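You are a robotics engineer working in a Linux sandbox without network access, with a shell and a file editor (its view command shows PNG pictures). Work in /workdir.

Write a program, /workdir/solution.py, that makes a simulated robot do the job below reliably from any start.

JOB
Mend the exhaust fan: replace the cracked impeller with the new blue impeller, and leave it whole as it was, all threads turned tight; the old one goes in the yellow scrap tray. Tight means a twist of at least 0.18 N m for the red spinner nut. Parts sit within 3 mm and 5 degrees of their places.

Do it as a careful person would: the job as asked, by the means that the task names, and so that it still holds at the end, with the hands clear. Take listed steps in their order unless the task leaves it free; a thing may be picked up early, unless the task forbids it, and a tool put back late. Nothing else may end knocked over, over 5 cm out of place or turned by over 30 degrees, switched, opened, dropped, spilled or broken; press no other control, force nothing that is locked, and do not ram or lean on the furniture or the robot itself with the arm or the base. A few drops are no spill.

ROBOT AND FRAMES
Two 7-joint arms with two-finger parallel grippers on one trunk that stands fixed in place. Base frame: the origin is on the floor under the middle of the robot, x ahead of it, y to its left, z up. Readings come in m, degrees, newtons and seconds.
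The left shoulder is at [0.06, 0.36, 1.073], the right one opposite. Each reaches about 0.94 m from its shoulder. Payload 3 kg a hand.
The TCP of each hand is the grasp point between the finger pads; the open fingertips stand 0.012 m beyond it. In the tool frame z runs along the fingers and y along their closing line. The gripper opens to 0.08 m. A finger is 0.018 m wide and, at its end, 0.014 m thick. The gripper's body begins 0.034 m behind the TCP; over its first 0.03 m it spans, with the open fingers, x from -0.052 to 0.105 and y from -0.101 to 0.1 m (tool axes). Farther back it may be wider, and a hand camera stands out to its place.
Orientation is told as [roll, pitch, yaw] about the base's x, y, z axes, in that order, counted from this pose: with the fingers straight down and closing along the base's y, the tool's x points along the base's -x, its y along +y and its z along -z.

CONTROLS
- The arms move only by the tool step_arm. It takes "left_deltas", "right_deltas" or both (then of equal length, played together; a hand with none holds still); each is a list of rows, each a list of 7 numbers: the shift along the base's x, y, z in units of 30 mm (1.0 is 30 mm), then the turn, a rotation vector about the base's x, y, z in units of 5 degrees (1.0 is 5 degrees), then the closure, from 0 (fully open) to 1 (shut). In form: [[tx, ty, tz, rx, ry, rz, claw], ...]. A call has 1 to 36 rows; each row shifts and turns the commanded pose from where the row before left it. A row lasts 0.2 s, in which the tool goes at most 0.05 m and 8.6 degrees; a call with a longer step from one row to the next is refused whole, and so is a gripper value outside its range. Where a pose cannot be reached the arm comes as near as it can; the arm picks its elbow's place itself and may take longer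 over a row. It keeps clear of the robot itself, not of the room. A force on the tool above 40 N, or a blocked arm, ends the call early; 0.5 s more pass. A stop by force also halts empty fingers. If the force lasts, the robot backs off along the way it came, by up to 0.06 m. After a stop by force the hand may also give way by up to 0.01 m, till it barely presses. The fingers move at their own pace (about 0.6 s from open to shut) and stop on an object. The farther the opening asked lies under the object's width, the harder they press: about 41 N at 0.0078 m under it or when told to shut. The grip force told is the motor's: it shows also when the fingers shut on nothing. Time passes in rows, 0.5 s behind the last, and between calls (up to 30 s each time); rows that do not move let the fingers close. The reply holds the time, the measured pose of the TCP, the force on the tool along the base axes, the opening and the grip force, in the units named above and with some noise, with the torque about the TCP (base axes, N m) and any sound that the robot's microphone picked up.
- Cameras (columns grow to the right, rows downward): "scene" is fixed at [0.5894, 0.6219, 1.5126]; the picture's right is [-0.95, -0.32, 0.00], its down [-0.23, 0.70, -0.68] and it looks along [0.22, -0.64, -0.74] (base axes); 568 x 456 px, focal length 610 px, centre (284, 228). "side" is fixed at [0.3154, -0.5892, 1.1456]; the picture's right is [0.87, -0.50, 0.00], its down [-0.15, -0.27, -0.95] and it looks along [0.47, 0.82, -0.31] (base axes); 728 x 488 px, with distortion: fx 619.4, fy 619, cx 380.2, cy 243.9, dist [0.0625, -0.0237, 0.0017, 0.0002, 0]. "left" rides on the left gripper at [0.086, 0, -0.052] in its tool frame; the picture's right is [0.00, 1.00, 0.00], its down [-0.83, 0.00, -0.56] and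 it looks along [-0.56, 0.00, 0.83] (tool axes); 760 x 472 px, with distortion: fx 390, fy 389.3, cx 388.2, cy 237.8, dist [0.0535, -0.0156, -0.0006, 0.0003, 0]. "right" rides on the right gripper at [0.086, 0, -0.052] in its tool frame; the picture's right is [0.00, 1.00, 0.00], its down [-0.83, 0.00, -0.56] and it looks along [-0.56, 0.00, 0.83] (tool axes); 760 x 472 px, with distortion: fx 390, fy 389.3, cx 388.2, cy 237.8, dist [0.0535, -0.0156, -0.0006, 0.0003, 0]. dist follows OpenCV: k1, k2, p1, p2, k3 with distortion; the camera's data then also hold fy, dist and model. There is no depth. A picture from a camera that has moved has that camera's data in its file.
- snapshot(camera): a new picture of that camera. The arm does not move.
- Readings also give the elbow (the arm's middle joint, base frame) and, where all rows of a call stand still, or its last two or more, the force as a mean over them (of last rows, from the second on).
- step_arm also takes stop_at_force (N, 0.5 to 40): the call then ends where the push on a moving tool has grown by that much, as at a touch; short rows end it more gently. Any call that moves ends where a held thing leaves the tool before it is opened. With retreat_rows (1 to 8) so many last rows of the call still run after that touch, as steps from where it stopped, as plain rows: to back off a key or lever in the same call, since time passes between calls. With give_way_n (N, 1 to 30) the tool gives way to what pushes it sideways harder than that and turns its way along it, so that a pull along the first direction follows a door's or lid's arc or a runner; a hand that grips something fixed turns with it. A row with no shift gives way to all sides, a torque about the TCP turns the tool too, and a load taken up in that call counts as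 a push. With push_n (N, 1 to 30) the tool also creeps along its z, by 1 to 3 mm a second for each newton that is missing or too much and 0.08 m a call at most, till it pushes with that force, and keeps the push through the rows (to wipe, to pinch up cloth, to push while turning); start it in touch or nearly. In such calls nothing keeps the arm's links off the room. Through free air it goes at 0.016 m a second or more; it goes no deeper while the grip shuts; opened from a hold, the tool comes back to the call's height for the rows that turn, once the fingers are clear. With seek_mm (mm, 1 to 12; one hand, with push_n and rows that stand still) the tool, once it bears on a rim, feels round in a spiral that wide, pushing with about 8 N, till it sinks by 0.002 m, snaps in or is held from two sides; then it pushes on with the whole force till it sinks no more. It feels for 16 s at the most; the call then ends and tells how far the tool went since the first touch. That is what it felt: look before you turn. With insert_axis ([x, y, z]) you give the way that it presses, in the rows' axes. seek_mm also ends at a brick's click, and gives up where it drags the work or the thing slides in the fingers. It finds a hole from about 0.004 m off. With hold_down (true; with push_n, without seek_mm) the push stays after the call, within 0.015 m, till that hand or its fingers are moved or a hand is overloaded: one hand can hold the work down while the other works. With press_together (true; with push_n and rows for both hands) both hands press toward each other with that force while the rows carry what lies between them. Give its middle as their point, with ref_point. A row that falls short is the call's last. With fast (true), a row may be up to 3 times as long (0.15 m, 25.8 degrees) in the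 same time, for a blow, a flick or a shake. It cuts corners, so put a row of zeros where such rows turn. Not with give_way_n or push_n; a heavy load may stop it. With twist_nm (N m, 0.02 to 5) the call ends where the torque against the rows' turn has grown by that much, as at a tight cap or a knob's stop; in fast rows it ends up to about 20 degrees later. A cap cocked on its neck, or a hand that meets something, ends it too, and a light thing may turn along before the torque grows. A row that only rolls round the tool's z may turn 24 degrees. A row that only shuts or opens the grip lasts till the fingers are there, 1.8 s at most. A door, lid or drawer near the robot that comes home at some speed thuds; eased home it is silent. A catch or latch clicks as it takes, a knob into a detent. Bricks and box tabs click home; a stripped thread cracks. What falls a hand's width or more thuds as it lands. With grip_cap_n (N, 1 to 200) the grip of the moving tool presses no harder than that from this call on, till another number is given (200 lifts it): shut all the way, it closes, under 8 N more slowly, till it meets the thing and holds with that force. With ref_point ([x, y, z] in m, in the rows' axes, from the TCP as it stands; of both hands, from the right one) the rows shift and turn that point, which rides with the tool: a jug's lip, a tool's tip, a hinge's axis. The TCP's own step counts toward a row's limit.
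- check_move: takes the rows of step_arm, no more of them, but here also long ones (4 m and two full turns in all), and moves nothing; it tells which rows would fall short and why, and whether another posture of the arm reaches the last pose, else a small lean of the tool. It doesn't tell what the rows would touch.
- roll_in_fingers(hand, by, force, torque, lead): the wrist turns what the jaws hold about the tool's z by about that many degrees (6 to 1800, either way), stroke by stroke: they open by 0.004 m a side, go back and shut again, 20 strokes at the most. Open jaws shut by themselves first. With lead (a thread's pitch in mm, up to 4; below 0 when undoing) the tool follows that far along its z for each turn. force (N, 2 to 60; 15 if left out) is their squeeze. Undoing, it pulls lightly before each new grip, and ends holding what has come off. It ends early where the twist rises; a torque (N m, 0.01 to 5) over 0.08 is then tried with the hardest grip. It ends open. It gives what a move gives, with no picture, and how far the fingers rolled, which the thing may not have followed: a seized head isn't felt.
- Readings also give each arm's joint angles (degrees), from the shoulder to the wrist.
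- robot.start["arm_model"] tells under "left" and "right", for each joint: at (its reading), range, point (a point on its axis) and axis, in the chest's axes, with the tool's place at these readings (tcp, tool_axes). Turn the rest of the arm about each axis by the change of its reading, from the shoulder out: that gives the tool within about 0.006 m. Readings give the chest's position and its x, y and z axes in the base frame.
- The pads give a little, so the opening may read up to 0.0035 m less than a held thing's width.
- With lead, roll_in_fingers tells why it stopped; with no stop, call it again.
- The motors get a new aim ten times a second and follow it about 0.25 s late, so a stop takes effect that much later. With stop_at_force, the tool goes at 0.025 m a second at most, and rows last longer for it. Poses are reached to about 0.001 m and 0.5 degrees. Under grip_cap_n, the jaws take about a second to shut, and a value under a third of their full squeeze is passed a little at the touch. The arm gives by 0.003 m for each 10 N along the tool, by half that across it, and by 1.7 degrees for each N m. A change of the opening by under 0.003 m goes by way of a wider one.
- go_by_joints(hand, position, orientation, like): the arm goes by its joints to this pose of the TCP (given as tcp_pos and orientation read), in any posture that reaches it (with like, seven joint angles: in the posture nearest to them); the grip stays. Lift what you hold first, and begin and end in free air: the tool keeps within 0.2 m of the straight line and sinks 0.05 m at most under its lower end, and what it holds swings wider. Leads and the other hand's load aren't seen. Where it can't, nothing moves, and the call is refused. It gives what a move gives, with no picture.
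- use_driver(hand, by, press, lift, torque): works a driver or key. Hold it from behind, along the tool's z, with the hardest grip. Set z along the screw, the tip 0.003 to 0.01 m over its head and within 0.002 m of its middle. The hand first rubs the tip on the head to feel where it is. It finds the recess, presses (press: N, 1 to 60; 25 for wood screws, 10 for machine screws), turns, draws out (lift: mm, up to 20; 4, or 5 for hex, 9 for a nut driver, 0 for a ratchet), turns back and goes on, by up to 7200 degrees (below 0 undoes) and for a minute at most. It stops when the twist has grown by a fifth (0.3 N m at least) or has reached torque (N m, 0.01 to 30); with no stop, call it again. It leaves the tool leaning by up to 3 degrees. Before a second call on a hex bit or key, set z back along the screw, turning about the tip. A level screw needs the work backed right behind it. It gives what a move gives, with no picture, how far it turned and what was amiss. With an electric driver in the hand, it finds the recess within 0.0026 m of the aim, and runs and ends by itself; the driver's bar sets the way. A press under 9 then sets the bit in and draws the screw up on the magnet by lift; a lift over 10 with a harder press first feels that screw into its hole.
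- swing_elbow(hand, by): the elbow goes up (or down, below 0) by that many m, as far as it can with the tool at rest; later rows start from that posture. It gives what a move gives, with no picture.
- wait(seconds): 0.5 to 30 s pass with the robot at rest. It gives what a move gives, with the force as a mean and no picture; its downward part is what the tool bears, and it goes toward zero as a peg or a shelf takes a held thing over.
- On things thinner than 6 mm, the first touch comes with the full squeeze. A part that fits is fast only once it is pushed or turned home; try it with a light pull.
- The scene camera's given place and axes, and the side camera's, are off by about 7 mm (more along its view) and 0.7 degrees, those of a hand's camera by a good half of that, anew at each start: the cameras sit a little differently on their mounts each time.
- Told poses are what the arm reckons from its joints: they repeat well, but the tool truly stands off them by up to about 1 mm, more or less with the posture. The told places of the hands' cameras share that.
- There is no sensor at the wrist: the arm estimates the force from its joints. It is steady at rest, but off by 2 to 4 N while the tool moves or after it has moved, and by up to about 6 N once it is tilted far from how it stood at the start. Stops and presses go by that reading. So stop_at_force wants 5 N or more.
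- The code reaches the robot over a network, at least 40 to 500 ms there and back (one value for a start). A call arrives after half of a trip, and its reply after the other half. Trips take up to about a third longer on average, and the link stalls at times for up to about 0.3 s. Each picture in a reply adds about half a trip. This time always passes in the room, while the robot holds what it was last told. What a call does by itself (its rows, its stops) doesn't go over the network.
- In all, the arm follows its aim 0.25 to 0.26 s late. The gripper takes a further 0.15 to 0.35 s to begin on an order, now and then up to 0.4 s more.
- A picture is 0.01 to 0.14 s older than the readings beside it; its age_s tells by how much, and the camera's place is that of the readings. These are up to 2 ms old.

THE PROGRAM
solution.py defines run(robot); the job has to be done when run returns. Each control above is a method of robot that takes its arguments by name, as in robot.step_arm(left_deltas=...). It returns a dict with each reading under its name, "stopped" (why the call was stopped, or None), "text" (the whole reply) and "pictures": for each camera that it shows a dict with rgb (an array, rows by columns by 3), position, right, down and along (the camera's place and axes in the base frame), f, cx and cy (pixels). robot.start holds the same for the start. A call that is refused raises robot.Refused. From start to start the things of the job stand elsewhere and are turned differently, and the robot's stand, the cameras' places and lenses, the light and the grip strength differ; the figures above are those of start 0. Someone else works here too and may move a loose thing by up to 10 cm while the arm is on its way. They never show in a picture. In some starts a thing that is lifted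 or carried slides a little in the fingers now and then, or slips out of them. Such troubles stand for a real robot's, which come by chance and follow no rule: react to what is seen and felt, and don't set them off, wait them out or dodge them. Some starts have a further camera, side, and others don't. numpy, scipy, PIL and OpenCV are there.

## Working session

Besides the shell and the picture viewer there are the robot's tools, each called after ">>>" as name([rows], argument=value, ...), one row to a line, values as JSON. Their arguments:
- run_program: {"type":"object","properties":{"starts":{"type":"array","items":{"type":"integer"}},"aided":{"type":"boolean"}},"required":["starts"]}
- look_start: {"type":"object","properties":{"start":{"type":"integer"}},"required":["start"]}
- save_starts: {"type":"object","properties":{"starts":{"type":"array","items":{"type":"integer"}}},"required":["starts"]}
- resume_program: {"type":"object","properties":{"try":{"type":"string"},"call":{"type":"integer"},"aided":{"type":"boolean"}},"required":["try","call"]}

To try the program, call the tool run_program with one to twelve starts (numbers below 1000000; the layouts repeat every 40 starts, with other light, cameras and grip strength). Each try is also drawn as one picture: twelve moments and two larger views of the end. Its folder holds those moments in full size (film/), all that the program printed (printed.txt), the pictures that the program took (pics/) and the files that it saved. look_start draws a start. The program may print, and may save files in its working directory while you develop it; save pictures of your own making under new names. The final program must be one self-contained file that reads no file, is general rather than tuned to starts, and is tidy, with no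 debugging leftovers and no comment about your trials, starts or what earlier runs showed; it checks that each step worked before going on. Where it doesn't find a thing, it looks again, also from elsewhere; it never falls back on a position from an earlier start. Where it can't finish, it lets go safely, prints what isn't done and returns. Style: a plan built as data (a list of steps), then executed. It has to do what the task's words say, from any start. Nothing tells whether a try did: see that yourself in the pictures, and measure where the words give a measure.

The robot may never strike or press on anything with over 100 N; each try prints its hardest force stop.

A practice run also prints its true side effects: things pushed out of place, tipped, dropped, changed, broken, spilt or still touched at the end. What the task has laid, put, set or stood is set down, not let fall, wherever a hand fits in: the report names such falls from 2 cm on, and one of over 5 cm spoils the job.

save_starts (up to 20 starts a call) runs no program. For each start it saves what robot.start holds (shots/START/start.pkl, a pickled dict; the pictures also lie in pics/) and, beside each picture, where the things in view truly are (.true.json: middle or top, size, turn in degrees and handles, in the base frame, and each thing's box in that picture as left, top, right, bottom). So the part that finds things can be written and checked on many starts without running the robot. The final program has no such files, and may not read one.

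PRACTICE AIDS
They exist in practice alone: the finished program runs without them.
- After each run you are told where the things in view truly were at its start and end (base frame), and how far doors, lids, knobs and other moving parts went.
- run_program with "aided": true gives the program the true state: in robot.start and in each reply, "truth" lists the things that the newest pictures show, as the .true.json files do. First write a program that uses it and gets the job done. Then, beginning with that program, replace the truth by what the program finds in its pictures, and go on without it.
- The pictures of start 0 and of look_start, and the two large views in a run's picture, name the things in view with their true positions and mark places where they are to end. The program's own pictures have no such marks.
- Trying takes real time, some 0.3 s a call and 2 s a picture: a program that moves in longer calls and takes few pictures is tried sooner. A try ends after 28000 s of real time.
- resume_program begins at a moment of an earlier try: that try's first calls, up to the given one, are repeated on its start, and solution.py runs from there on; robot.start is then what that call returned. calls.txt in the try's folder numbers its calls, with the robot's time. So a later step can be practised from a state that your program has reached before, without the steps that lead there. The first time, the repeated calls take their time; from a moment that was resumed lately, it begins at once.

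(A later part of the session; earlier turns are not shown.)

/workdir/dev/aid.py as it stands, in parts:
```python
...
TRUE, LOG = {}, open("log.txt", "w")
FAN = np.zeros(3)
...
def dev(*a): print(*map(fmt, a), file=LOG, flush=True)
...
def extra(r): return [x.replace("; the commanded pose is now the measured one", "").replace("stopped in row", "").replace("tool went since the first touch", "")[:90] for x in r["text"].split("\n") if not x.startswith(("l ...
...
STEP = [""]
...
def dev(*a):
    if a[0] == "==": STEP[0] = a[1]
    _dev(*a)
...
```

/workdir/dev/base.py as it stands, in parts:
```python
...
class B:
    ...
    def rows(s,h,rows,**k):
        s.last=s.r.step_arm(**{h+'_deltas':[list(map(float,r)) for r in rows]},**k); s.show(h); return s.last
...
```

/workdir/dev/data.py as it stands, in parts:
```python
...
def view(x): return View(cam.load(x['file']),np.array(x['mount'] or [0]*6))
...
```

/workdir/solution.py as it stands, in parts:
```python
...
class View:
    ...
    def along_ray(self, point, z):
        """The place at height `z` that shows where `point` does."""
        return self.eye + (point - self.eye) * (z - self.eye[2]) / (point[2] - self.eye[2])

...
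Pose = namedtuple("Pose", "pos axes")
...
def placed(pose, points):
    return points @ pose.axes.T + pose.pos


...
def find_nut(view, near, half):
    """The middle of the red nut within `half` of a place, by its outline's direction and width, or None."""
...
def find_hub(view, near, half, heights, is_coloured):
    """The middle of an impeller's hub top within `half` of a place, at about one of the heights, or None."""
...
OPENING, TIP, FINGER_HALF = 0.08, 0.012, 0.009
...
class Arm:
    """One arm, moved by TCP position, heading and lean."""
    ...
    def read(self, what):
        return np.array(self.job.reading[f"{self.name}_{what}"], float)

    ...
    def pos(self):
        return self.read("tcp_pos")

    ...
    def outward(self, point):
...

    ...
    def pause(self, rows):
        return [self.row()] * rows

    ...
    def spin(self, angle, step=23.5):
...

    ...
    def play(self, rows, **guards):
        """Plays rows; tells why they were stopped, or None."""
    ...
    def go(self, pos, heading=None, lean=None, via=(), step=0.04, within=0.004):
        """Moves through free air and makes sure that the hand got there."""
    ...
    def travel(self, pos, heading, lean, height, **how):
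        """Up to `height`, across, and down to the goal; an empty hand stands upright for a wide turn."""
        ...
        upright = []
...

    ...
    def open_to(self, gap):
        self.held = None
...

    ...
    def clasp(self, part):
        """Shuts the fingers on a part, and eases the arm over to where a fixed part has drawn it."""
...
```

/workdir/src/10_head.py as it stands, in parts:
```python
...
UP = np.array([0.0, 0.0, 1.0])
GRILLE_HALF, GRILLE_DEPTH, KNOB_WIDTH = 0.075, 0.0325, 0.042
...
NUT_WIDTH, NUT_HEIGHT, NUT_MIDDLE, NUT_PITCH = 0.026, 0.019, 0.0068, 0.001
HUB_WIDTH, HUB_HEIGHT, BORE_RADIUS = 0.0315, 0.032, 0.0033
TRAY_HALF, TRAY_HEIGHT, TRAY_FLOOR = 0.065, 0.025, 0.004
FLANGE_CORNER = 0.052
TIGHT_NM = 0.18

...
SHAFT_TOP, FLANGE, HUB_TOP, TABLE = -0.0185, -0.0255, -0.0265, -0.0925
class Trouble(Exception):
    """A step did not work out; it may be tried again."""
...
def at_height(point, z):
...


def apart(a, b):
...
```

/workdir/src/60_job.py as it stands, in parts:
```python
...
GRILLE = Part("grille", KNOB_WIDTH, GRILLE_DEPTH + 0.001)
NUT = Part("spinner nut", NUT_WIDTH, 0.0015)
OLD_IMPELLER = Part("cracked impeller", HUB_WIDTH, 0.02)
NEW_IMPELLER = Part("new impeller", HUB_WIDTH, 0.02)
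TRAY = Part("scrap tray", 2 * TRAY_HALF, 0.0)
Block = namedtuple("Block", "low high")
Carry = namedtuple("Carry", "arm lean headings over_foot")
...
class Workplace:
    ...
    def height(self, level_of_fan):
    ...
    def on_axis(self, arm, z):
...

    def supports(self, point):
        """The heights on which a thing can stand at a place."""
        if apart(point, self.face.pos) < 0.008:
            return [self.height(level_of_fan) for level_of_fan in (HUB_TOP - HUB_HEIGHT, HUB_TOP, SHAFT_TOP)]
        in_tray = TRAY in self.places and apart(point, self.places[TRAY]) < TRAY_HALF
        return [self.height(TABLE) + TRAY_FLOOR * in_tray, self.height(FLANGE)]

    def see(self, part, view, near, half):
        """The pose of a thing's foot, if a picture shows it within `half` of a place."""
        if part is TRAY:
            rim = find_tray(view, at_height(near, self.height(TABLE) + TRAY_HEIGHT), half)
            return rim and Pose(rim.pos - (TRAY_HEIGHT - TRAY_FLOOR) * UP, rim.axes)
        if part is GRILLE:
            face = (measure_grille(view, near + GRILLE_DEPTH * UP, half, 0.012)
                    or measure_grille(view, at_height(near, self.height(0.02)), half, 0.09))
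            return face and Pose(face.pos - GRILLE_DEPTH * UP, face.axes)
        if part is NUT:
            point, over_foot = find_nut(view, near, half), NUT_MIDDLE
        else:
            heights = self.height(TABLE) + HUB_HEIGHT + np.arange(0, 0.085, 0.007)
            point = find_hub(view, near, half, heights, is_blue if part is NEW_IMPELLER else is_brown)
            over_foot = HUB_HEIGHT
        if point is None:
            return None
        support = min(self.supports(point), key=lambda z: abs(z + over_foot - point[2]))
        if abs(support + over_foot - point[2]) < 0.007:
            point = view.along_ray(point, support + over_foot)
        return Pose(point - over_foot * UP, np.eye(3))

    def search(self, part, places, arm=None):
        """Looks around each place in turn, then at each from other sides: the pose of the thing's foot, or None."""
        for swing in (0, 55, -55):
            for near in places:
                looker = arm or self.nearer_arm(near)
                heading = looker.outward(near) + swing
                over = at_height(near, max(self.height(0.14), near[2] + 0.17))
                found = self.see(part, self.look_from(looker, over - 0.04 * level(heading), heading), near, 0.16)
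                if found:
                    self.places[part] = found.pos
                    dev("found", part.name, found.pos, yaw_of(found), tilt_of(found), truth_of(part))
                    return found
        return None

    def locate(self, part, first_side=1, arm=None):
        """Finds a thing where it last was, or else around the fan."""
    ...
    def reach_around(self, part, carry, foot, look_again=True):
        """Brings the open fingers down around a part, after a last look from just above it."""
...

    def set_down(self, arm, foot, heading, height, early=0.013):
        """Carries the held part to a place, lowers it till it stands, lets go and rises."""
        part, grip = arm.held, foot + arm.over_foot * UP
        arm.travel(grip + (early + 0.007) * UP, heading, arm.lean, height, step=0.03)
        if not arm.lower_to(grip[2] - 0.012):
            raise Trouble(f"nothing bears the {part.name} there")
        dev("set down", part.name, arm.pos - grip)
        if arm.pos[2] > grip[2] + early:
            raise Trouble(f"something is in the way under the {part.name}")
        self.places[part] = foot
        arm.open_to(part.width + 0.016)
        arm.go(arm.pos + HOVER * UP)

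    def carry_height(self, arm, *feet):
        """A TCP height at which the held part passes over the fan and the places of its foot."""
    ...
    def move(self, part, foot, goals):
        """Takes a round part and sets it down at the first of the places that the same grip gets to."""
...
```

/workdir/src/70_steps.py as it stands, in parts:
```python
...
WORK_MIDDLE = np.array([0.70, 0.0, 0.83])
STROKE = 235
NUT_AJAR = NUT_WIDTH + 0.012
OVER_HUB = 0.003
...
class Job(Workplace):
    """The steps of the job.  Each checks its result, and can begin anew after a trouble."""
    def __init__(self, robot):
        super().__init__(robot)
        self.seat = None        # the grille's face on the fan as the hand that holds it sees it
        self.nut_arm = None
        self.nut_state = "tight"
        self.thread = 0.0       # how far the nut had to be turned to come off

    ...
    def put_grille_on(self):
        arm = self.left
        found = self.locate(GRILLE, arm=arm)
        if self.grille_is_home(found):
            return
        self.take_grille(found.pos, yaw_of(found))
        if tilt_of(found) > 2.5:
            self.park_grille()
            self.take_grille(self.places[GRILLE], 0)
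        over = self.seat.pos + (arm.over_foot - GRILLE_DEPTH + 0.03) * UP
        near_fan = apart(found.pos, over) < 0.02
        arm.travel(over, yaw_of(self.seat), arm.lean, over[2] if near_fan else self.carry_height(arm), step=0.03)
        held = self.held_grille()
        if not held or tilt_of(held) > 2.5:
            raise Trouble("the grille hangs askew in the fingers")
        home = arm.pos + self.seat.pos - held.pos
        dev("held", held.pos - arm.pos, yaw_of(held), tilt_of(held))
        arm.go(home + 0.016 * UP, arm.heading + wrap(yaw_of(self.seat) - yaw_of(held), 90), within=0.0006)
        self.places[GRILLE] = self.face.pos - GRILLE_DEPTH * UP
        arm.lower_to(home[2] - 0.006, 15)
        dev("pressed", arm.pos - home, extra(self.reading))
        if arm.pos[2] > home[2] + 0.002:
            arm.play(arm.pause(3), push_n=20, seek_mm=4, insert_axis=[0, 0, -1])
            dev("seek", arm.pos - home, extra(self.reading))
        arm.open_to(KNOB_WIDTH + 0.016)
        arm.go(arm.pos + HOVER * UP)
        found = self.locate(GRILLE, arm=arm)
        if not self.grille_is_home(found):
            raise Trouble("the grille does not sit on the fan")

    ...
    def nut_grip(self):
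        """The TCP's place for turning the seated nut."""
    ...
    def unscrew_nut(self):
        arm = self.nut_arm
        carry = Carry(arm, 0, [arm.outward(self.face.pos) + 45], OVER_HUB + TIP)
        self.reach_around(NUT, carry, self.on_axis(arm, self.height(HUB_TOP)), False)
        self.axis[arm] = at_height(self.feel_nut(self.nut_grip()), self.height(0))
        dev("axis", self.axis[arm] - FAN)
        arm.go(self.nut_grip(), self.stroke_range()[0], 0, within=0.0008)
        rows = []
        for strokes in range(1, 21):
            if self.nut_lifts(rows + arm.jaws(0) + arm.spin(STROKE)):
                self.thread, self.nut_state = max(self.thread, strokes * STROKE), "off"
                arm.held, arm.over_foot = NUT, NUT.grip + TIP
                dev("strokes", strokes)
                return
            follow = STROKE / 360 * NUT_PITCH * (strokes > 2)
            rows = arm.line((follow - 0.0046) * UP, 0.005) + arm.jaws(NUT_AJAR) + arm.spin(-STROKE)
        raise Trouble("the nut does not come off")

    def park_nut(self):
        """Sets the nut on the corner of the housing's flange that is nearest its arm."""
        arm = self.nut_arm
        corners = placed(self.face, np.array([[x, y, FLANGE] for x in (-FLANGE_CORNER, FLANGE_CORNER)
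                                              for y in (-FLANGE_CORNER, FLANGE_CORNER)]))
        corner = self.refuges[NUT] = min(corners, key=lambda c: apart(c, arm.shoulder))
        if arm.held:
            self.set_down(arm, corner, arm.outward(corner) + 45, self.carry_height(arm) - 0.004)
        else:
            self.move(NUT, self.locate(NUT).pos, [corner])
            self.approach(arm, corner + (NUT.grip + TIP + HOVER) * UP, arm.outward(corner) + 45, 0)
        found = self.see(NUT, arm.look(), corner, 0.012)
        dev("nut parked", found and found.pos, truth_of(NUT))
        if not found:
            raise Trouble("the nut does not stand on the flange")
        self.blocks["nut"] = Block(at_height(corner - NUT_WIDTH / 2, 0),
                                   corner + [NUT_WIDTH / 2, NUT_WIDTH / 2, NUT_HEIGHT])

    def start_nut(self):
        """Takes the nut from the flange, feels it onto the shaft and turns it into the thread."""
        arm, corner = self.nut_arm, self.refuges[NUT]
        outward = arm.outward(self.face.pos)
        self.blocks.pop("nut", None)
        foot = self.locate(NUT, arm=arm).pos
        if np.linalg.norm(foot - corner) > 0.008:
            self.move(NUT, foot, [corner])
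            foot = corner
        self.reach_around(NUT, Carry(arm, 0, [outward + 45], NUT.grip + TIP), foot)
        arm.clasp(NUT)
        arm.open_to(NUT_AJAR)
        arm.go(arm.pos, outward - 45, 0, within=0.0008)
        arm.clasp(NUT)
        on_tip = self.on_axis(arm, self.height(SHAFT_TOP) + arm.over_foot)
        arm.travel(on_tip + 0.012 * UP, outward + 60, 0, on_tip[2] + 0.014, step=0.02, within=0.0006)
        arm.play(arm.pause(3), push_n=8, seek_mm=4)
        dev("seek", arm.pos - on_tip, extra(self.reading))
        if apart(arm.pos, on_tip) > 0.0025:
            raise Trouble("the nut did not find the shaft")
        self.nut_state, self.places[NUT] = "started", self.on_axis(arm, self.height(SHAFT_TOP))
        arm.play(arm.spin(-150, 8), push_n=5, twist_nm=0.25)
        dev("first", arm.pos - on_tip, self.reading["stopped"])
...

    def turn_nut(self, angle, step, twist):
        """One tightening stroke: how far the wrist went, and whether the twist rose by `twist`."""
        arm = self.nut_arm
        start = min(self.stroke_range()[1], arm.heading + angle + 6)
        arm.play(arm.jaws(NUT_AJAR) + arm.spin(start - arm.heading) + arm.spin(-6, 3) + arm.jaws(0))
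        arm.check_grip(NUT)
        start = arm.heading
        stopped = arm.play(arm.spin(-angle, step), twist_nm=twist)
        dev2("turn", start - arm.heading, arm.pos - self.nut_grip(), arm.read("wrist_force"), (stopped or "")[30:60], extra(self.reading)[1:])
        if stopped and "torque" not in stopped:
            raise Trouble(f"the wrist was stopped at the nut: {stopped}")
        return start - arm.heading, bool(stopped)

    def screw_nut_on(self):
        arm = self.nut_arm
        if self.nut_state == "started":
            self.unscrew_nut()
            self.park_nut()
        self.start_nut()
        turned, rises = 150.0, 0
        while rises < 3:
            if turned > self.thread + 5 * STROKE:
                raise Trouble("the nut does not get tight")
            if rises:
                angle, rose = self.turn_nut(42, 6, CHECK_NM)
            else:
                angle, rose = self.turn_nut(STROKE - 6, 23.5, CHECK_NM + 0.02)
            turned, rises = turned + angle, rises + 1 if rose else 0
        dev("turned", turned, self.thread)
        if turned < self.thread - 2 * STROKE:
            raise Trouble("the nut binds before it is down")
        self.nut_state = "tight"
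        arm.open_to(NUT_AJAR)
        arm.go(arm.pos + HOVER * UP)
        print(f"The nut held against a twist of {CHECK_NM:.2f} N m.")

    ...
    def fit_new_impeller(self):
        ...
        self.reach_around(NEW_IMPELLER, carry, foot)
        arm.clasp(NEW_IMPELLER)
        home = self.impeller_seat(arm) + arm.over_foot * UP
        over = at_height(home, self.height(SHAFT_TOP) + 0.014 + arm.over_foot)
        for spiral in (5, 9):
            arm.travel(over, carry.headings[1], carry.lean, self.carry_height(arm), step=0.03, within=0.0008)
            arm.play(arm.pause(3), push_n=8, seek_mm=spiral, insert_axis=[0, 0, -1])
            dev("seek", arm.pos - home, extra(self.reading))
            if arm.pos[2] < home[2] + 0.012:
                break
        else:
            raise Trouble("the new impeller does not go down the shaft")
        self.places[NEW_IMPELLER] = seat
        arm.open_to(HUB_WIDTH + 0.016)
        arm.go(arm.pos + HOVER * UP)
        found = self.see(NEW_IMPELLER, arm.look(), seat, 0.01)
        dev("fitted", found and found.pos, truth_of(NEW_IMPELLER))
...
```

View /workdir/pics/a.png

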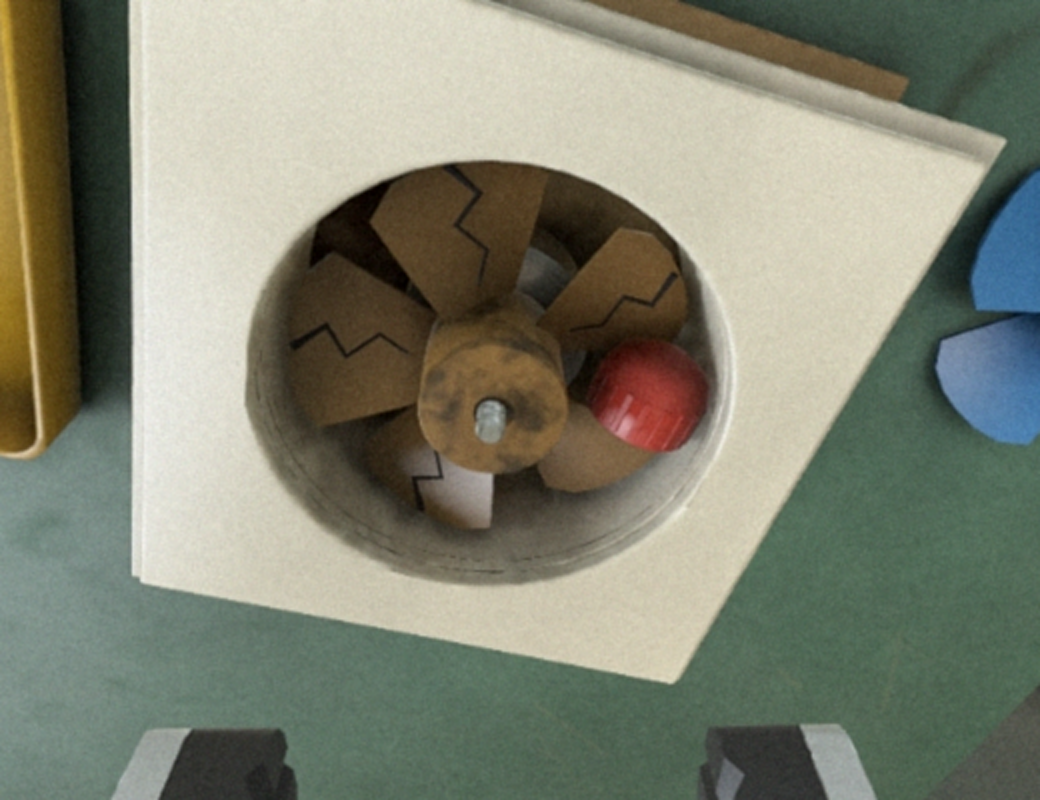

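```bash
cd /workdir; python3 - <<'E'
def sub(f,a,b):
    s=open(f).read(); assert s.count(a)==1,(f,a,s.count(a)); open(f,'w').write(s.replace(a,b))
def between(f,a,b,new):
    s=open(f).read(); i=s.index(a); j=s.index(b,i); open(f,'w').write(s[:i]+new+s[j:])
sub('src/10_head.py',"FLANGE_CORNER = 0.052\n","FLANGE_CORNER, DUCT_RADIUS = 0.052, 0.051\n")
f='src/60_job.py'
between(f,"    def supports(","    def see(",'''    def on_shaft(self, point):
        return apart(point, self.face.pos) < 0.008

    def supports(self, point):
        """The heights on which a thing can stand at a place."""
        if self.on_shaft(point):
            return [self.height(level_of_fan) for level_of_fan in (HUB_TOP - HUB_HEIGHT, HUB_TOP, SHAFT_TOP)]
        if apart(point, self.face.pos) < DUCT_RADIUS:
            return []
        if np.abs((point - self.face.pos) @ self.face.axes)[:2].max() < GRILLE_HALF:
            return [self.height(FLANGE)]
        in_tray = TRAY in self.places and apart(point, self.places[TRAY]) < TRAY_HALF
        return [self.height(TABLE) + TRAY_FLOOR * in_tray]

''')
between(f,"        if part is NUT:\n            point","    def search(",'''        if part is NUT:
            point, over_foot, doubt = find_nut(view, near, half), NUT_MIDDLE, 0.018
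        else:
            heights = self.height(TABLE) + HUB_HEIGHT + np.arange(0, 0.085, 0.007)
            point = find_hub(view, near, half, heights, is_blue if part is NEW_IMPELLER else is_brown)
            over_foot, doubt = HUB_HEIGHT, 0.007
        if point is None:
            return None
        standing = [z + over_foot for z in self.supports(point) if abs(z + over_foot - point[2]) < doubt]
        top = min(standing, key=lambda z: abs(z - point[2]), default=point[2])
        return Pose(view.along_ray(point, top) - over_foot * UP, np.eye(3))

''')
sub(f,"def set_down(self, arm, foot, heading, height, early=0.013):","def set_down(self, arm, foot, heading, height, early=0.015):")
f='src/70_steps.py'
sub(f,'''        self.nut_state = "tight"
        self.thread''','''        self.thread''')
sub(f,'''self.thread, self.nut_state = max(self.thread, strokes * STROKE), "off"''','''self.thread = max(self.thread, strokes * STROKE)''')
between(f,"    def park_nut(","    def turn_nut(",'''    def park_nut(self):
        """Sees to it that the nut stands on the corner of the housing's flange nearest its arm."""
        arm = self.nut_arm
        corners = placed(self.face, np.array([[x, y, FLANGE] for x in (-FLANGE_CORNER, FLANGE_CORNER)
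                                              for y in (-FLANGE_CORNER, FLANGE_CORNER)]))
        corner = self.refuges[NUT] = min(corners, key=lambda c: apart(c, arm.shoulder))
        self.blocks.pop("nut", None)
        for _ in range(3):
            if arm.held:
                self.set_down(arm, corner, arm.heading, self.carry_height(arm) - 0.004)
            foot = self.locate(NUT, arm=arm).pos
            if np.linalg.norm(foot - corner) < 0.008:
                self.blocks["nut"] = Block(at_height(foot - NUT_WIDTH / 2, 0),
                                           foot + [NUT_WIDTH / 2, NUT_WIDTH / 2, NUT_HEIGHT])
                return
            if self.on_shaft(foot):
                self.unscrew_nut()
            else:
                self.move(NUT, foot, [corner])
        raise Trouble("the nut does not stand on the flange")

    def start_nut(self):
        """Centres the nut in the fingers, feels it onto the shaft and turns it into the thread."""
        arm = self.nut_arm
        heading = arm.outward(self.face.pos) + 55
        self.park_nut()
        self.reach_around(NUT, Carry(arm, 0, [heading - 90], NUT.grip + TIP), self.places[NUT])
        arm.clasp(NUT)
        arm.open_to(NUT_AJAR)
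        arm.go(arm.pos, heading, 0, within=0.0008)
        arm.clasp(NUT)
        del self.blocks["nut"]
        on_tip = self.on_axis(arm, self.height(SHAFT_TOP) + arm.over_foot)
        arm.travel(on_tip + 0.012 * UP, heading, 0, on_tip[2] + 0.014, step=0.03, within=0.0006)
        arm.play(arm.pause(3), push_n=8, seek_mm=4)
        dev("seek", arm.pos - on_tip, extra(self.reading))
        if apart(arm.pos, on_tip) > 0.0025:
            raise Trouble("the nut did not find the shaft")
        self.places[NUT] = self.on_axis(arm, self.height(SHAFT_TOP))
        arm.play(arm.spin(-FIRST_STROKE, 8), push_n=5, twist_nm=0.25)
        dev("first", arm.pos - on_tip, self.reading["stopped"])
        arm.open_to(NUT_AJAR)
        arm.go(self.nut_grip() + 0.001 * UP, within=0.0008)

''')
sub(f,"STROKE = 235\n","STROKE, FIRST_STROKE = 235, 150\n")
sub(f,'''        if self.nut_state == "started":
            self.unscrew_nut()
            self.park_nut()
        self.start_nut()
        turned, rises = 150.0, 0''','''        self.start_nut()
        turned, rises = FIRST_STROKE, 0''')
sub(f,'''        self.nut_state = "tight"
        arm.open_to''','''        arm.open_to''')
sub(f,"if arm.pos[2] < home[2] + 0.012:","if arm.pos[2] < home[2] + 0.016:")
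E
cat > dev/drop.py <<'E'

# ---- faked slips (development only)
_play = Arm.play
DROP = {}
def _scen(job):
    ax = job.face.pos
    foot = lambda arm, p: p - arm.over_foot * UP
    r = lambda p: apart(p, ax)
    return {
     "nut up": (NUT, "set the nut", lambda a, p: foot(a, p)[2] > 0.824),
     "nut corner": (NUT, "set the nut", lambda a, p: r(p) > 0.066),
     "nut tip": (NUT, "screw the nut", lambda a, p: r(p) < 0.002),
     "nut lift": (NUT, "screw the nut", lambda a, p: foot(a, p)[2] > 0.82),
     "old on shaft": (OLD_IMPELLER, "put the cracked", lambda a, p: foot(a, p)[2] > 0.8),
     "old above": (OLD_IMPELLER, "put the cracked", lambda a, p: foot(a, p)[2] > 0.83),
     "old aside": (OLD_IMPELLER, "put the cracked", lambda a, p: r(p) > 0.008),
     "old tray": (OLD_IMPELLER, "put the cracked", lambda a, p: r(p) > 0.1 and foot(a, p)[2] < 0.78),
     "new above": (NEW_IMPELLER, "fit the new", lambda a, p: r(p) < 0.003 and foot(a, p)[2] < 0.835),
     "new aside": (NEW_IMPELLER, "fit the new", lambda a, p: r(p) < 0.02),
     "grille over": (GRILLE, "put the grille", lambda a, p: r(p) < 0.004 and foot(a, p)[2] < 0.835),
     "grille up": (GRILLE, "take the grille", lambda a, p: foot(a, p)[2] > 0.83),
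    }
def _dplay(self, rows, **guards):
    if self.held and DROP.get("todo"):
        for name in DROP["todo"]:
            part, step, when = _scen(self.job)[name]
            if part is self.held and STEP[0].startswith(step):
                p = self.pos
                for i, row in enumerate(rows):
                    p = p + np.array(row[:3]) * 0.03
                    if when(self, p):
                        DROP["todo"].remove(name); dev("DROP", name, p - FAN)
                        ajar = [0] * 6 + [1 - (part.width + 0.005) / 0.08]
                        for first in range(0, i + 1, 36):
                            self.job.robot.step_arm(**{f"{self.name}_deltas": rows[first:min(i + 1, first + 36)]})
                        self.job.robot.step_arm(**{f"{self.name}_deltas": [ajar] * 3})
                        return _play(self, self.pause(4))
    return _play(self, rows, **guards)
Arm.play = _dplay
_init2 = Job.__init__
def _new2(self, robot):
    _init2(self, robot)
    n = TRUE["new blue impeller"]["centre"]
    DROP["todo"] = list(min(SCEN.items(), key=lambda kv: apart(kv[0], n))[1])
Job.__init__ = _new2
SCEN = {(0.662,0.203): ["nut up", "old on shaft", "new above"],      # 21
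        (0.661,0.019): ["nut corner", "old above", "grille over"],   # 22
        (0.65,0.121): ["nut tip", "old tray", "grille up"],          # 26
        (0.649,0.025): ["nut lift", "new above", "grille over"],     # 28
        (0.701,0.146): ["old aside"],                                # 30
        (0.685,0.175): ["new aside"],                                # 31
        (0.628,0.227): ["grille up", "old above", "nut tip"],        # 33
        (0.71,0.068): ["old aside"]}                                 # 39
E
cat src/*.py dev/aid.py dev/drop.py > solution.py; python3 -c "import solution" ; rm -f log.txt
```

```text
(no output)
```

>>> run_program(starts=[21,22,26,28,30,31,33,39], aided=true)

```text
start 21: the program ran to its end; ended at 547 s after 224 calls; force stops 0; side effects: none; picture: runs/025_start21/film.png
truly, at the start (base frame, m): new blue impeller middle [0.662, 0.203, 0.756], turned -103.0 degrees; red spinner nut middle [0.685, 0.01, 0.815], turned -90.0 degrees; white grille middle [0.685, 0.01, 0.822], turned -90.0 degrees; cracked impeller middle [0.685, 0.008, 0.79], turned -90.0 degrees; scrap top [0.695, -0.165, 0.744], turned -90.0 degrees; kitchen scale tare button middle [0.724, 0.415, 0.899], slid to -0.0 (shut 0.0, open 0.002); white outlet module middle [0.64, -0.33, 0.754], turned -90.0 degrees; kitchen scale middle [0.81, 0.47, 0.889], turned -90.0 degrees; white switch module middle [0.64, -0.399, 0.756], turned -90.0 degrees; yellow scrap tray middle [0.695, -0.165, 0.752], turned -90.0 degrees; speed knob middle [0.75, -0.305, 0.749], turned -90.0 degrees; black fuse module middle [0.64, -0.456, 0.758], turned -90.0 degrees; white switch module middle [0.64, -0.513, 0.756], turned -90.0 degrees
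truly, at the end (base frame, m): new blue impeller middle [0.686, 0.008, 0.79], turned -61.0 degrees; red spinner nut middle [0.685, 0.01, 0.815], turned 84.0 degrees; white grille middle [0.685, 0.01, 0.822], turned -90.0 degrees; cracked impeller middle [0.694, -0.164, 0.76], turned -16.0 degrees; scrap top [0.695, -0.165, 0.744], turned -90.0 degrees; kitchen scale tare button middle [0.724, 0.415, 0.899], slid to -0.0 (shut 0.0, open 0.002); white switch module middle [0.64, -0.399, 0.756], turned -90.0 degrees; white outlet module middle [0.64, -0.33, 0.754], turned -90.0 degrees; black fuse module middle [0.64, -0.456, 0.758], turned -90.0 degrees; white switch module middle [0.64, -0.513, 0.756], turned -90.0 degrees; kitchen scale middle [0.81, 0.47, 0.889], turned -90.0 degrees; grey regulator module middle [0.64, -0.582, 0.759], turned -90.0 degrees; speed knob middle [0.75, -0.305, 0.749], turned -90.0 degrees
truly, parts that move: kitchen scale tare button slides from 0 (shut) to 2 (open) mm: -0 at the start, -0 to -0 on the way, -0 at the end; red test button slides from 0 (shut) to 4 (open) mm: -0 at the start, -0 to -0 on the way, -0 at the end; right test bench drawer slides from 0 (shut) to 385 (open) mm: 0 at the start, 0 to 0 on the way, 0 at the end; tester power switch slides from 0 (shut) to 18 (open) mm: 0 at the start, 0 to 0 on the way, 0 at the end; tester needle turns from 0 (shut) to 95 (open) degrees: 0 at the start, 0 to 0 on the way, 0 at the end
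Could not set the nut aside: the spinner nut slipped out of the fingers.
Could not put the cracked impeller in the scrap tray: the cracked impeller slipped out of the fingers.
Could not fit the new impeller: the fingers did not close on the new impeller (gap 0.000 m).
Could not fit the new impeller: the new impeller slipped out of the fingers.
The nut held against a twist of 0.21 N m.
The fan is mended.

start 22: the program ran to its end; ended at 499 s after 214 calls; force stops 0; side effects: none; picture: runs/025_start22/film.png
truly, at the start (base frame, m): new blue impeller middle [0.661, 0.019, 0.756], turned 31.0 degrees; red spinner nut middle [0.685, -0.14, 0.815], turned -90.0 degrees; white grille middle [0.685, -0.14, 0.822], turned -90.0 degrees; cracked impeller middle [0.685, -0.142, 0.79], turned -90.0 degrees; scrap top [0.695, -0.315, 0.744], turned -90.0 degrees; white outlet module middle [0.64, -0.48, 0.754], turned -90.0 degrees; yellow scrap tray middle [0.695, -0.315, 0.752], turned -90.0 degrees; white switch module middle [0.64, -0.549, 0.756], turned -90.0 degrees; speed knob middle [0.75, -0.455, 0.749], turned -90.0 degrees; black fuse module middle [0.64, -0.606, 0.758], turned -90.0 degrees
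truly, at the end (base frame, m): new blue impeller middle [0.687, -0.141, 0.79], turned -11.0 degrees; red spinner nut middle [0.685, -0.14, 0.815], turned 92.0 degrees; white grille middle [0.685, -0.14, 0.822], turned -90.0 degrees; cracked impeller middle [0.694, -0.318, 0.76], turned -56.0 degrees; scrap top [0.695, -0.315, 0.744], turned -90.0 degrees; kitchen scale tare button middle [0.724, 0.265, 0.899], slid to -0.0 (shut 0.0, open 0.002); white outlet module middle [0.64, -0.48, 0.754], turned -90.0 degrees; kitchen scale middle [0.81, 0.32, 0.889], turned -90.0 degrees; yellow scrap tray middle [0.695, -0.315, 0.752], turned -90.0 degrees; white switch module middle [0.64, -0.549, 0.756], turned -90.0 degrees; black fuse module middle [0.64, -0.606, 0.758], turned -90.0 degrees
truly, parts that move: kitchen scale tare button slides from 0 (shut) to 2 (open) mm: -0 at the start, -0 to -0 on the way, -0 at the end; right test bench drawer slides from 0 (shut) to 385 (open) mm: 0 at the start, 0 to 0 on the way, 0 at the end; red test button slides from 0 (shut) to 4 (open) mm: -0 at the start, -0 to -0 on the way, -0 at the end; tester power switch slides from 0 (shut) to 18 (open) mm: 0 at the start, 0 to 0 on the way, 0 at the end; tester needle turns from 0 (shut) to 95 (open) degrees: 0 at the start, 0 to 0 on the way, 0 at the end; heat knob turns from 0 (shut) to 270 (open) degrees: 0 at the start, 0 to 0 on the way, 0 at the end
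Could not set the nut aside: the spinner nut slipped out of the fingers.
Could not put the cracked impeller in the scrap tray: the cracked impeller slipped out of the fingers.
The nut held against a twist of 0.21 N m.
Could not put the grille on: the grille slipped out of the fingers.
Could not put the grille on: the grille slipped out of the fingers.
The fan is mended.

start 26: the program ran to its end; ended at 559 s after 249 calls; force stops 0; side effects: none; picture: runs/025_start26/film.png
truly, at the start (base frame, m): new blue impeller middle [0.65, 0.121, 0.756], turned -11.0 degrees; red spinner nut middle [0.735, -0.04, 0.815], turned -90.0 degrees; white grille middle [0.735, -0.04, 0.822], turned -90.0 degrees; cracked impeller middle [0.735, -0.042, 0.79], turned -90.0 degrees; scrap top [0.745, -0.215, 0.744], turned -90.0 degrees; kitchen scale tare button middle [0.774, 0.365, 0.899], slid to -0.0 (shut 0.0, open 0.002); white outlet module middle [0.69, -0.38, 0.754], turned -90.0 degrees
truly, at the end (base frame, m): new blue impeller middle [0.736, -0.042, 0.79], turned -55.0 degrees; red spinner nut middle [0.735, -0.04, 0.815], turned 86.0 degrees; white grille middle [0.735, -0.04, 0.822], turned -90.0 degrees; cracked impeller middle [0.743, -0.216, 0.76], turned -46.0 degrees; scrap top [0.745, -0.215, 0.744], turned -90.0 degrees; kitchen scale tare button middle [0.774, 0.365, 0.899], slid to -0.0 (shut 0.0, open 0.002); white outlet module middle [0.69, -0.38, 0.754], turned -90.0 degrees; white switch module middle [0.69, -0.449, 0.756], turned -90.0 degrees; black fuse module middle [0.69, -0.506, 0.758], turned -90.0 degrees; white switch module middle [0.69, -0.563, 0.756], turned -90.0 degrees
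truly, parts that move: kitchen scale tare button slides from 0 (shut) to 2 (open) mm: -0 at the start, -0 to -0 on the way, -0 at the end; right test bench drawer slides from 0 (shut) to 385 (open) mm: 0 at the start, 0 to 0 on the way, 0 at the end; tester power switch slides from 0 (shut) to 18 (open) mm: 0 at the start, 0 to 0 on the way, 0 at the end; red test button slides from 0 (shut) to 4 (open) mm: -0 at the start, -0 to -0 on the way, -0 at the end; tester needle turns from 0 (shut) to 95 (open) degrees: 0 at the start, 0 to 0 on the way, 0 at the end; heat knob turns from 0 (shut) to 270 (open) degrees: 0 at the start, 0 to 0 on the way, 0 at the end
Could not take the grille off: the grille slipped out of the fingers.
Could not put the cracked impeller in the scrap tray: the cracked impeller slipped out of the fingers.
Could not screw the nut on and tighten it: the spinner nut slipped out of the fingers.
The nut held against a twist of 0.21 N m.
The fan is mended.

start 28: the program ran to its end; ended at 450 s after 184 calls; force stops 0; side effects: none; picture: runs/025_start28/film.png
truly, at the start (base frame, m): new blue impeller middle [0.649, 0.025, 0.756], turned 111.0 degrees; red spinner nut middle [0.685, -0.14, 0.815], turned -90.0 degrees; white grille middle [0.685, -0.14, 0.822], turned -90.0 degrees; cracked impeller middle [0.685, -0.142, 0.79], turned -90.0 degrees; scrap top [0.695, -0.315, 0.744], turned -90.0 degrees; kitchen scale tare button middle [0.724, 0.265, 0.899], slid to -0.0 (shut 0.0, open 0.002); kitchen scale middle [0.81, 0.32, 0.889], turned -90.0 degrees; white outlet module middle [0.64, -0.48, 0.754], turned -90.0 degrees; white switch module middle [0.64, -0.549, 0.756], turned -90.0 degrees; yellow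 scrap tray middle [0.695, -0.315, 0.752], turned -90.0 degrees; black fuse module middle [0.64, -0.606, 0.758], turned -90.0 degrees; green mug middle [1.032, 0.274, 0.945], turned -160.0 degrees; speed knob middle [0.75, -0.455, 0.749], turned -90.0 degrees
truly, at the end (base frame, m): new blue impeller middle [0.686, -0.138, 0.79], turned 63.0 degrees; red spinner nut middle [0.685, -0.14, 0.815], turned 91.0 degrees; white grille middle [0.685, -0.14, 0.823], turned -90.0 degrees; cracked impeller middle [0.695, -0.316, 0.76], turned -40.0 degrees; scrap top [0.695, -0.315, 0.744], turned -90.0 degrees; kitchen scale tare button middle [0.724, 0.265, 0.899], slid to -0.0 (shut 0.0, open 0.002); white outlet module middle [0.64, -0.48, 0.754], turned -90.0 degrees; kitchen scale middle [0.81, 0.32, 0.889], turned -90.0 degrees; yellow scrap tray middle [0.695, -0.315, 0.752], turned -90.0 degrees; white switch module middle [0.64, -0.549, 0.756], turned -90.0 degrees; black fuse module middle [0.64, -0.606, 0.758], turned -90.0 degrees
truly, parts that move: kitchen scale tare button slides from 0 (shut) to 2 (open) mm: -0 at the start, -0 to -0 on the way, -0 at the end; right test bench drawer slides from 0 (shut) to 385 (open) mm: 0 at the start, 0 to 0 on the way, 0 at the end; red test button slides from 0 (shut) to 4 (open) mm: -0 at the start, -0 to -0 on the way, -0 at the end; tester power switch slides from 0 (shut) to 18 (open) mm: 0 at the start, 0 to 0 on the way, 0 at the end; tester needle turns from 0 (shut) to 95 (open) degrees: 0 at the start, 0 to 0 on the way, 0 at the end; heat knob turns from 0 (shut) to 270 (open) degrees: 0 at the start, 0 to 0 on the way, 0 at the end
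Could not fit the new impeller: the new impeller slipped out of the fingers.
Could not screw the nut on and tighten it: the spinner nut slipped out of the fingers.
The nut held against a twist of 0.21 N m.
Could not put the grille on: the grille slipped out of the fingers.
The fan is mended.

start 30: the program ran to its end; ended at 395 s after 164 calls; force stops 1, the hardest at 48 N; side effects: none; picture: runs/025_start30/film.png
truly, at the start (base frame, m): new blue impeller middle [0.701, 0.146, 0.756], turned -33.0 degrees; red spinner nut middle [0.685, -0.04, 0.815], turned -90.0 degrees; white grille middle [0.685, -0.04, 0.822], turned -90.0 degrees; cracked impeller middle [0.685, -0.042, 0.79], turned -90.0 degrees; scrap top [0.695, -0.215, 0.744], turned -90.0 degrees; white outlet module middle [0.64, -0.38, 0.754], turned -90.0 degrees; kitchen scale tare button middle [0.724, 0.365, 0.899], slid to -0.0 (shut 0.0, open 0.002); white switch module middle [0.64, -0.449, 0.756], turned -90.0 degrees; yellow scrap tray middle [0.695, -0.215, 0.752], turned -90.0 degrees; speed knob middle [0.75, -0.355, 0.749], turned -90.0 degrees; black fuse module middle [0.64, -0.506, 0.758], turned -90.0 degrees; white switch module middle [0.64, -0.563, 0.756], turned -90.0 degrees; kitchen scale middle [0.81, 0.42, 0.889], turned -90.0 degrees
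truly, at the end (base frame, m): new blue impeller middle [0.701, 0.146, 0.756], turned -33.0 degrees; red spinner nut middle [0.63, -0.094, 0.815], turned 105.0 degrees; white grille middle [0.73, 0.613, 0.902], turned -90.0 degrees; cracked impeller middle [0.684, -0.064, 0.813], turned -101.0 degrees; scrap top [0.695, -0.215, 0.744], turned -90.0 degrees; kitchen scale tare button middle [0.724, 0.365, 0.899], slid to -0.0 (shut 0.0, open 0.002); white outlet module middle [0.64, -0.38, 0.754], turned -90.0 degrees; white switch module middle [0.64, -0.449, 0.756], turned -90.0 degrees; black fuse module middle [0.64, -0.506, 0.758], turned -90.0 degrees; kitchen scale middle [0.81, 0.42, 0.889], turned -90.0 degrees; white switch module middle [0.64, -0.563, 0.756], turned -90.0 degrees; yellow scrap tray middle [0.695, -0.215, 0.752], turned -90.0 degrees; speed knob middle [0.75, -0.355, 0.749], turned -90.0 degrees
truly, parts that move: kitchen scale tare button slides from 0 (shut) to 2 (open) mm: -0 at the start, -0 to -0 on the way, -0 at the end; red test button slides from 0 (shut) to 4 (open) mm: -0 at the start, -0 to -0 on the way, -0 at the end; right test bench drawer slides from 0 (shut) to 385 (open) mm: 0 at the start, 0 to 0 on the way, 0 at the end; tester power switch slides from 0 (shut) to 18 (open) mm: 0 at the start, 0 to 0 on the way, 0 at the end; tester needle turns from 0 (shut) to 95 (open) degrees: 0 at the start, 0 to 0 on the way, 0 at the end
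Could not put the cracked impeller in the scrap tray: the cracked impeller slipped out of the fingers.
Could not put the cracked impeller in the scrap tray: the cracked impeller is no longer where it was seen.
Could not put the cracked impeller in the scrap tray: the right arm does not get to [ 0.685 -0.04   0.828].
Could not put the cracked impeller in the scrap tray: the right arm does not get to [ 0.685 -0.04   0.828].
Could not put the cracked impeller in the scrap tray: the right arm was stopped: stopped in row 2 (right hand): the force on the tool passed its limit at 48 N (the readings are from after the stop); the commanded pose is now the measured one.
Not done: put the cracked impeller in the scrap tray; fit the new impeller; screw the nut on and tighten it; put the grille on; clear the hands

start 31: the program ran to its end; ended at 427 s after 170 calls; force stops 0; side effects: none; picture: runs/025_start31/film.png
truly, at the start (base frame, m): new blue impeller middle [0.685, 0.175, 0.756], turned 95.0 degrees; red spinner nut middle [0.735, 0.01, 0.815], turned -90.0 degrees; white grille middle [0.735, 0.01, 0.822], turned -90.0 degrees; cracked impeller middle [0.735, 0.008, 0.79], turned -90.0 degrees; scrap top [0.745, -0.165, 0.744], turned -90.0 degrees; white outlet module middle [0.69, -0.33, 0.754], turned -90.0 degrees; white switch module middle [0.69, -0.399, 0.756], turned -90.0 degrees; kitchen scale tare button middle [0.774, 0.415, 0.899], slid to -0.0 (shut 0.0, open 0.002); black fuse module middle [0.69, -0.456, 0.758], turned -90.0 degrees; speed knob middle [0.8, -0.305, 0.749], turned -90.0 degrees; yellow scrap tray middle [0.745, -0.165, 0.752], turned -90.0 degrees; white switch module middle [0.69, -0.513, 0.756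], turned -90.0 degrees; grey regulator module middle [0.69, -0.582, 0.759], turned -90.0 degrees; kitchen scale middle [0.86, 0.47, 0.889], turned -90.0 degrees
truly, at the end (base frame, m): new blue impeller middle [0.733, 0.012, 0.79], turned 118.0 degrees; red spinner nut middle [0.735, 0.01, 0.815], turned 90.0 degrees; white grille middle [0.735, 0.01, 0.822], turned -90.0 degrees; cracked impeller middle [0.746, -0.167, 0.76], turned -15.0 degrees; scrap top [0.745, -0.165, 0.744], turned -90.0 degrees; kitchen scale tare button middle [0.774, 0.415, 0.899], slid to -0.0 (shut 0.0, open 0.002); white switch module middle [0.69, -0.399, 0.756], turned -90.0 degrees; white outlet module middle [0.69, -0.33, 0.754], turned -90.0 degrees; black fuse module middle [0.69, -0.456, 0.758], turned -90.0 degrees; white switch module middle [0.69, -0.513, 0.756], turned -90.0 degrees
truly, parts that move: kitchen scale tare button slides from 0 (shut) to 2 (open) mm: -0 at the start, -0 to -0 on the way, -0 at the end; right test bench drawer slides from 0 (shut) to 385 (open) mm: 0 at the start, 0 to 0 on the way, 0 at the end; red test button slides from 0 (shut) to 4 (open) mm: -0 at the start, -0 to -0 on the way, -0 at the end; tester power switch slides from 0 (shut) to 18 (open) mm: 0 at the start, 0 to 0 on the way, 0 at the end; tester needle turns from 0 (shut) to 95 (open) degrees: 0 at the start, 0 to 0 on the way, 0 at the end
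Could not fit the new impeller: the new impeller slipped out of the fingers.
The nut held against a twist of 0.21 N m.
The fan is mended.

start 33: the program ran to its end; ended at 743 s after 273 calls; force stops 1, the hardest at 40 N; side effects: none; picture: runs/025_start33/film.png
truly, at the start (base frame, m): new blue impeller middle [0.628, 0.227, 0.756], turned 28.0 degrees; red spinner nut middle [0.685, 0.06, 0.815], turned -90.0 degrees; white grille middle [0.685, 0.06, 0.822], turned -90.0 degrees; cracked impeller middle [0.685, 0.058, 0.79], turned -90.0 degrees; scrap top [0.695, -0.115, 0.744], turned -90.0 degrees; kitchen scale tare button middle [0.724, 0.465, 0.899], slid to -0.0 (shut 0.0, open 0.002); yellow scrap tray middle [0.695, -0.115, 0.752], turned -90.0 degrees; white outlet module middle [0.64, -0.28, 0.754], turned -90.0 degrees; white switch module middle [0.64, -0.349, 0.756], turned -90.0 degrees; speed knob middle [0.75, -0.255, 0.749], turned -90.0 degrees
truly, at the end (base frame, m): new blue impeller middle [0.687, 0.062, 0.79], turned 56.0 degrees; red spinner nut middle [0.685, 0.06, 0.815], turned 84.0 degrees; white grille middle [0.685, 0.06, 0.822], turned -90.0 degrees; cracked impeller middle [0.695, -0.114, 0.76], turned -24.0 degrees; scrap top [0.695, -0.115, 0.744], turned -90.0 degrees; kitchen scale tare button middle [0.724, 0.465, 0.899], slid to -0.0 (shut 0.0, open 0.002); white switch module middle [0.64, -0.349, 0.756], turned -90.0 degrees; black fuse module middle [0.64, -0.406, 0.758], turned -90.0 degrees; white outlet module middle [0.64, -0.28, 0.754], turned -90.0 degrees; white switch module middle [0.64, -0.463, 0.756], turned -90.0 degrees; grey regulator module middle [0.64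, -0.532, 0.759], turned -90.0 degrees; kitchen scale middle [0.81, 0.52, 0.889], turned -90.0 degrees
truly, parts that move: kitchen scale tare button slides from 0 (shut) to 2 (open) mm: -0 at the start, -0 to -0 on the way, -0 at the end; right test bench drawer slides from 0 (shut) to 385 (open) mm: 0 at the start, 0 to 0 on the way, 0 at the end; red test button slides from 0 (shut) to 4 (open) mm: -0 at the start, -0 to -0 on the way, -0 at the end; tester power switch slides from 0 (shut) to 18 (open) mm: 0 at the start, 0 to 0 on the way, 0 at the end; tester needle turns from 0 (shut) to 95 (open) degrees: 0 at the start, 0 to 0 on the way, 0 at the end; heat knob turns from 0 (shut) to 270 (open) degrees: 0 at the start, 0 to 0 on the way, 0 at the end
Could not take the grille off: the grille slipped out of the fingers.
Could not put the cracked impeller in the scrap tray: the cracked impeller slipped out of the fingers.
Could not screw the nut on and tighten it: the spinner nut slipped out of the fingers.
Could not screw the nut on and tighten it: the wrist was stopped at the nut: stopped in row 5 (left hand): the force on the tool passed its limit at 40 N (the readings are from after the stop); the commanded pose is now the measured one.
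The nut held against a twist of 0.21 N m.
The fan is mended.

start 39: the program ran to its end; ended at 424 s after 174 calls; force stops 1, the hardest at 50 N; side effects: none; picture: runs/025_start39/film.png
truly, at the start (base frame, m): new blue impeller middle [0.71, 0.068, 0.756], turned -54.0 degrees; red spinner nut middle [0.735, -0.09, 0.815], turned -90.0 degrees; white grille middle [0.735, -0.09, 0.822], turned -90.0 degrees; cracked impeller middle [0.735, -0.092, 0.79], turned -90.0 degrees; scrap top [0.745, -0.265, 0.744], turned -90.0 degrees; kitchen scale tare button middle [0.774, 0.315, 0.899], slid to -0.0 (shut 0.0, open 0.002); kitchen scale middle [0.86, 0.37, 0.889], turned -90.0 degrees; white outlet module middle [0.69, -0.43, 0.754], turned -90.0 degrees; yellow scrap tray middle [0.745, -0.265, 0.752], turned -90.0 degrees; white switch module middle [0.69, -0.499, 0.756], turned -90.0 degrees; black fuse module middle [0.69, -0.556, 0.758], turned -90.0 degrees; speed knob middle [0.8, -0.405, 0.749], turned -90.0 degrees
truly, at the end (base frame, m): new blue impeller middle [0.71, 0.068, 0.756], turned -54.0 degrees; red spinner nut middle [0.674, -0.147, 0.816], turned 104.0 degrees; white grille middle [0.775, 0.568, 0.902], turned -90.0 degrees; cracked impeller middle [0.737, -0.115, 0.812], turned -95.0 degrees; scrap top [0.745, -0.265, 0.744], turned -90.0 degrees; kitchen scale tare button middle [0.774, 0.315, 0.899], slid to -0.0 (shut 0.0, open 0.002); white outlet module middle [0.69, -0.43, 0.754], turned -90.0 degrees; white switch module middle [0.69, -0.499, 0.756], turned -90.0 degrees; black fuse module middle [0.69, -0.556, 0.758], turned -90.0 degrees; kitchen scale middle [0.86, 0.37, 0.889],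 turned -90.0 degrees
truly, parts that move: kitchen scale tare button slides from 0 (shut) to 2 (open) mm: -0 at the start, -0 to -0 on the way, -0 at the end; right test bench drawer slides from 0 (shut) to 385 (open) mm: 0 at the start, 0 to 0 on the way, 0 at the end; red test button slides from 0 (shut) to 4 (open) mm: -0 at the start, -0 to -0 on the way, -0 at the end; tester power switch slides from 0 (shut) to 18 (open) mm: 0 at the start, 0 to 0 on the way, 0 at the end; tester needle turns from 0 (shut) to 95 (open) degrees: 0 at the start, 0 to 0 on the way, 0 at the end
Could not put the cracked impeller in the scrap tray: the cracked impeller slipped out of the fingers.
Could not put the cracked impeller in the scrap tray: the right arm does not get to [ 0.735 -0.091  0.828].
Could not put the cracked impeller in the scrap tray: the right arm does not get to [ 0.735 -0.091  0.828].
Could not put the cracked impeller in the scrap tray: the right arm does not get to [ 0.735 -0.091  0.828].
Could not put the cracked impeller in the scrap tray: the right arm was stopped: stopped in row 2 (right hand): the force on the tool passed its limit at 50 N (the readings are from after the stop); the commanded pose is now the measured one.
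Not done: put the cracked impeller in the scrap tray; fit the new impeller; screw the nut on and tighten it; put the grille on; clear the hands
```

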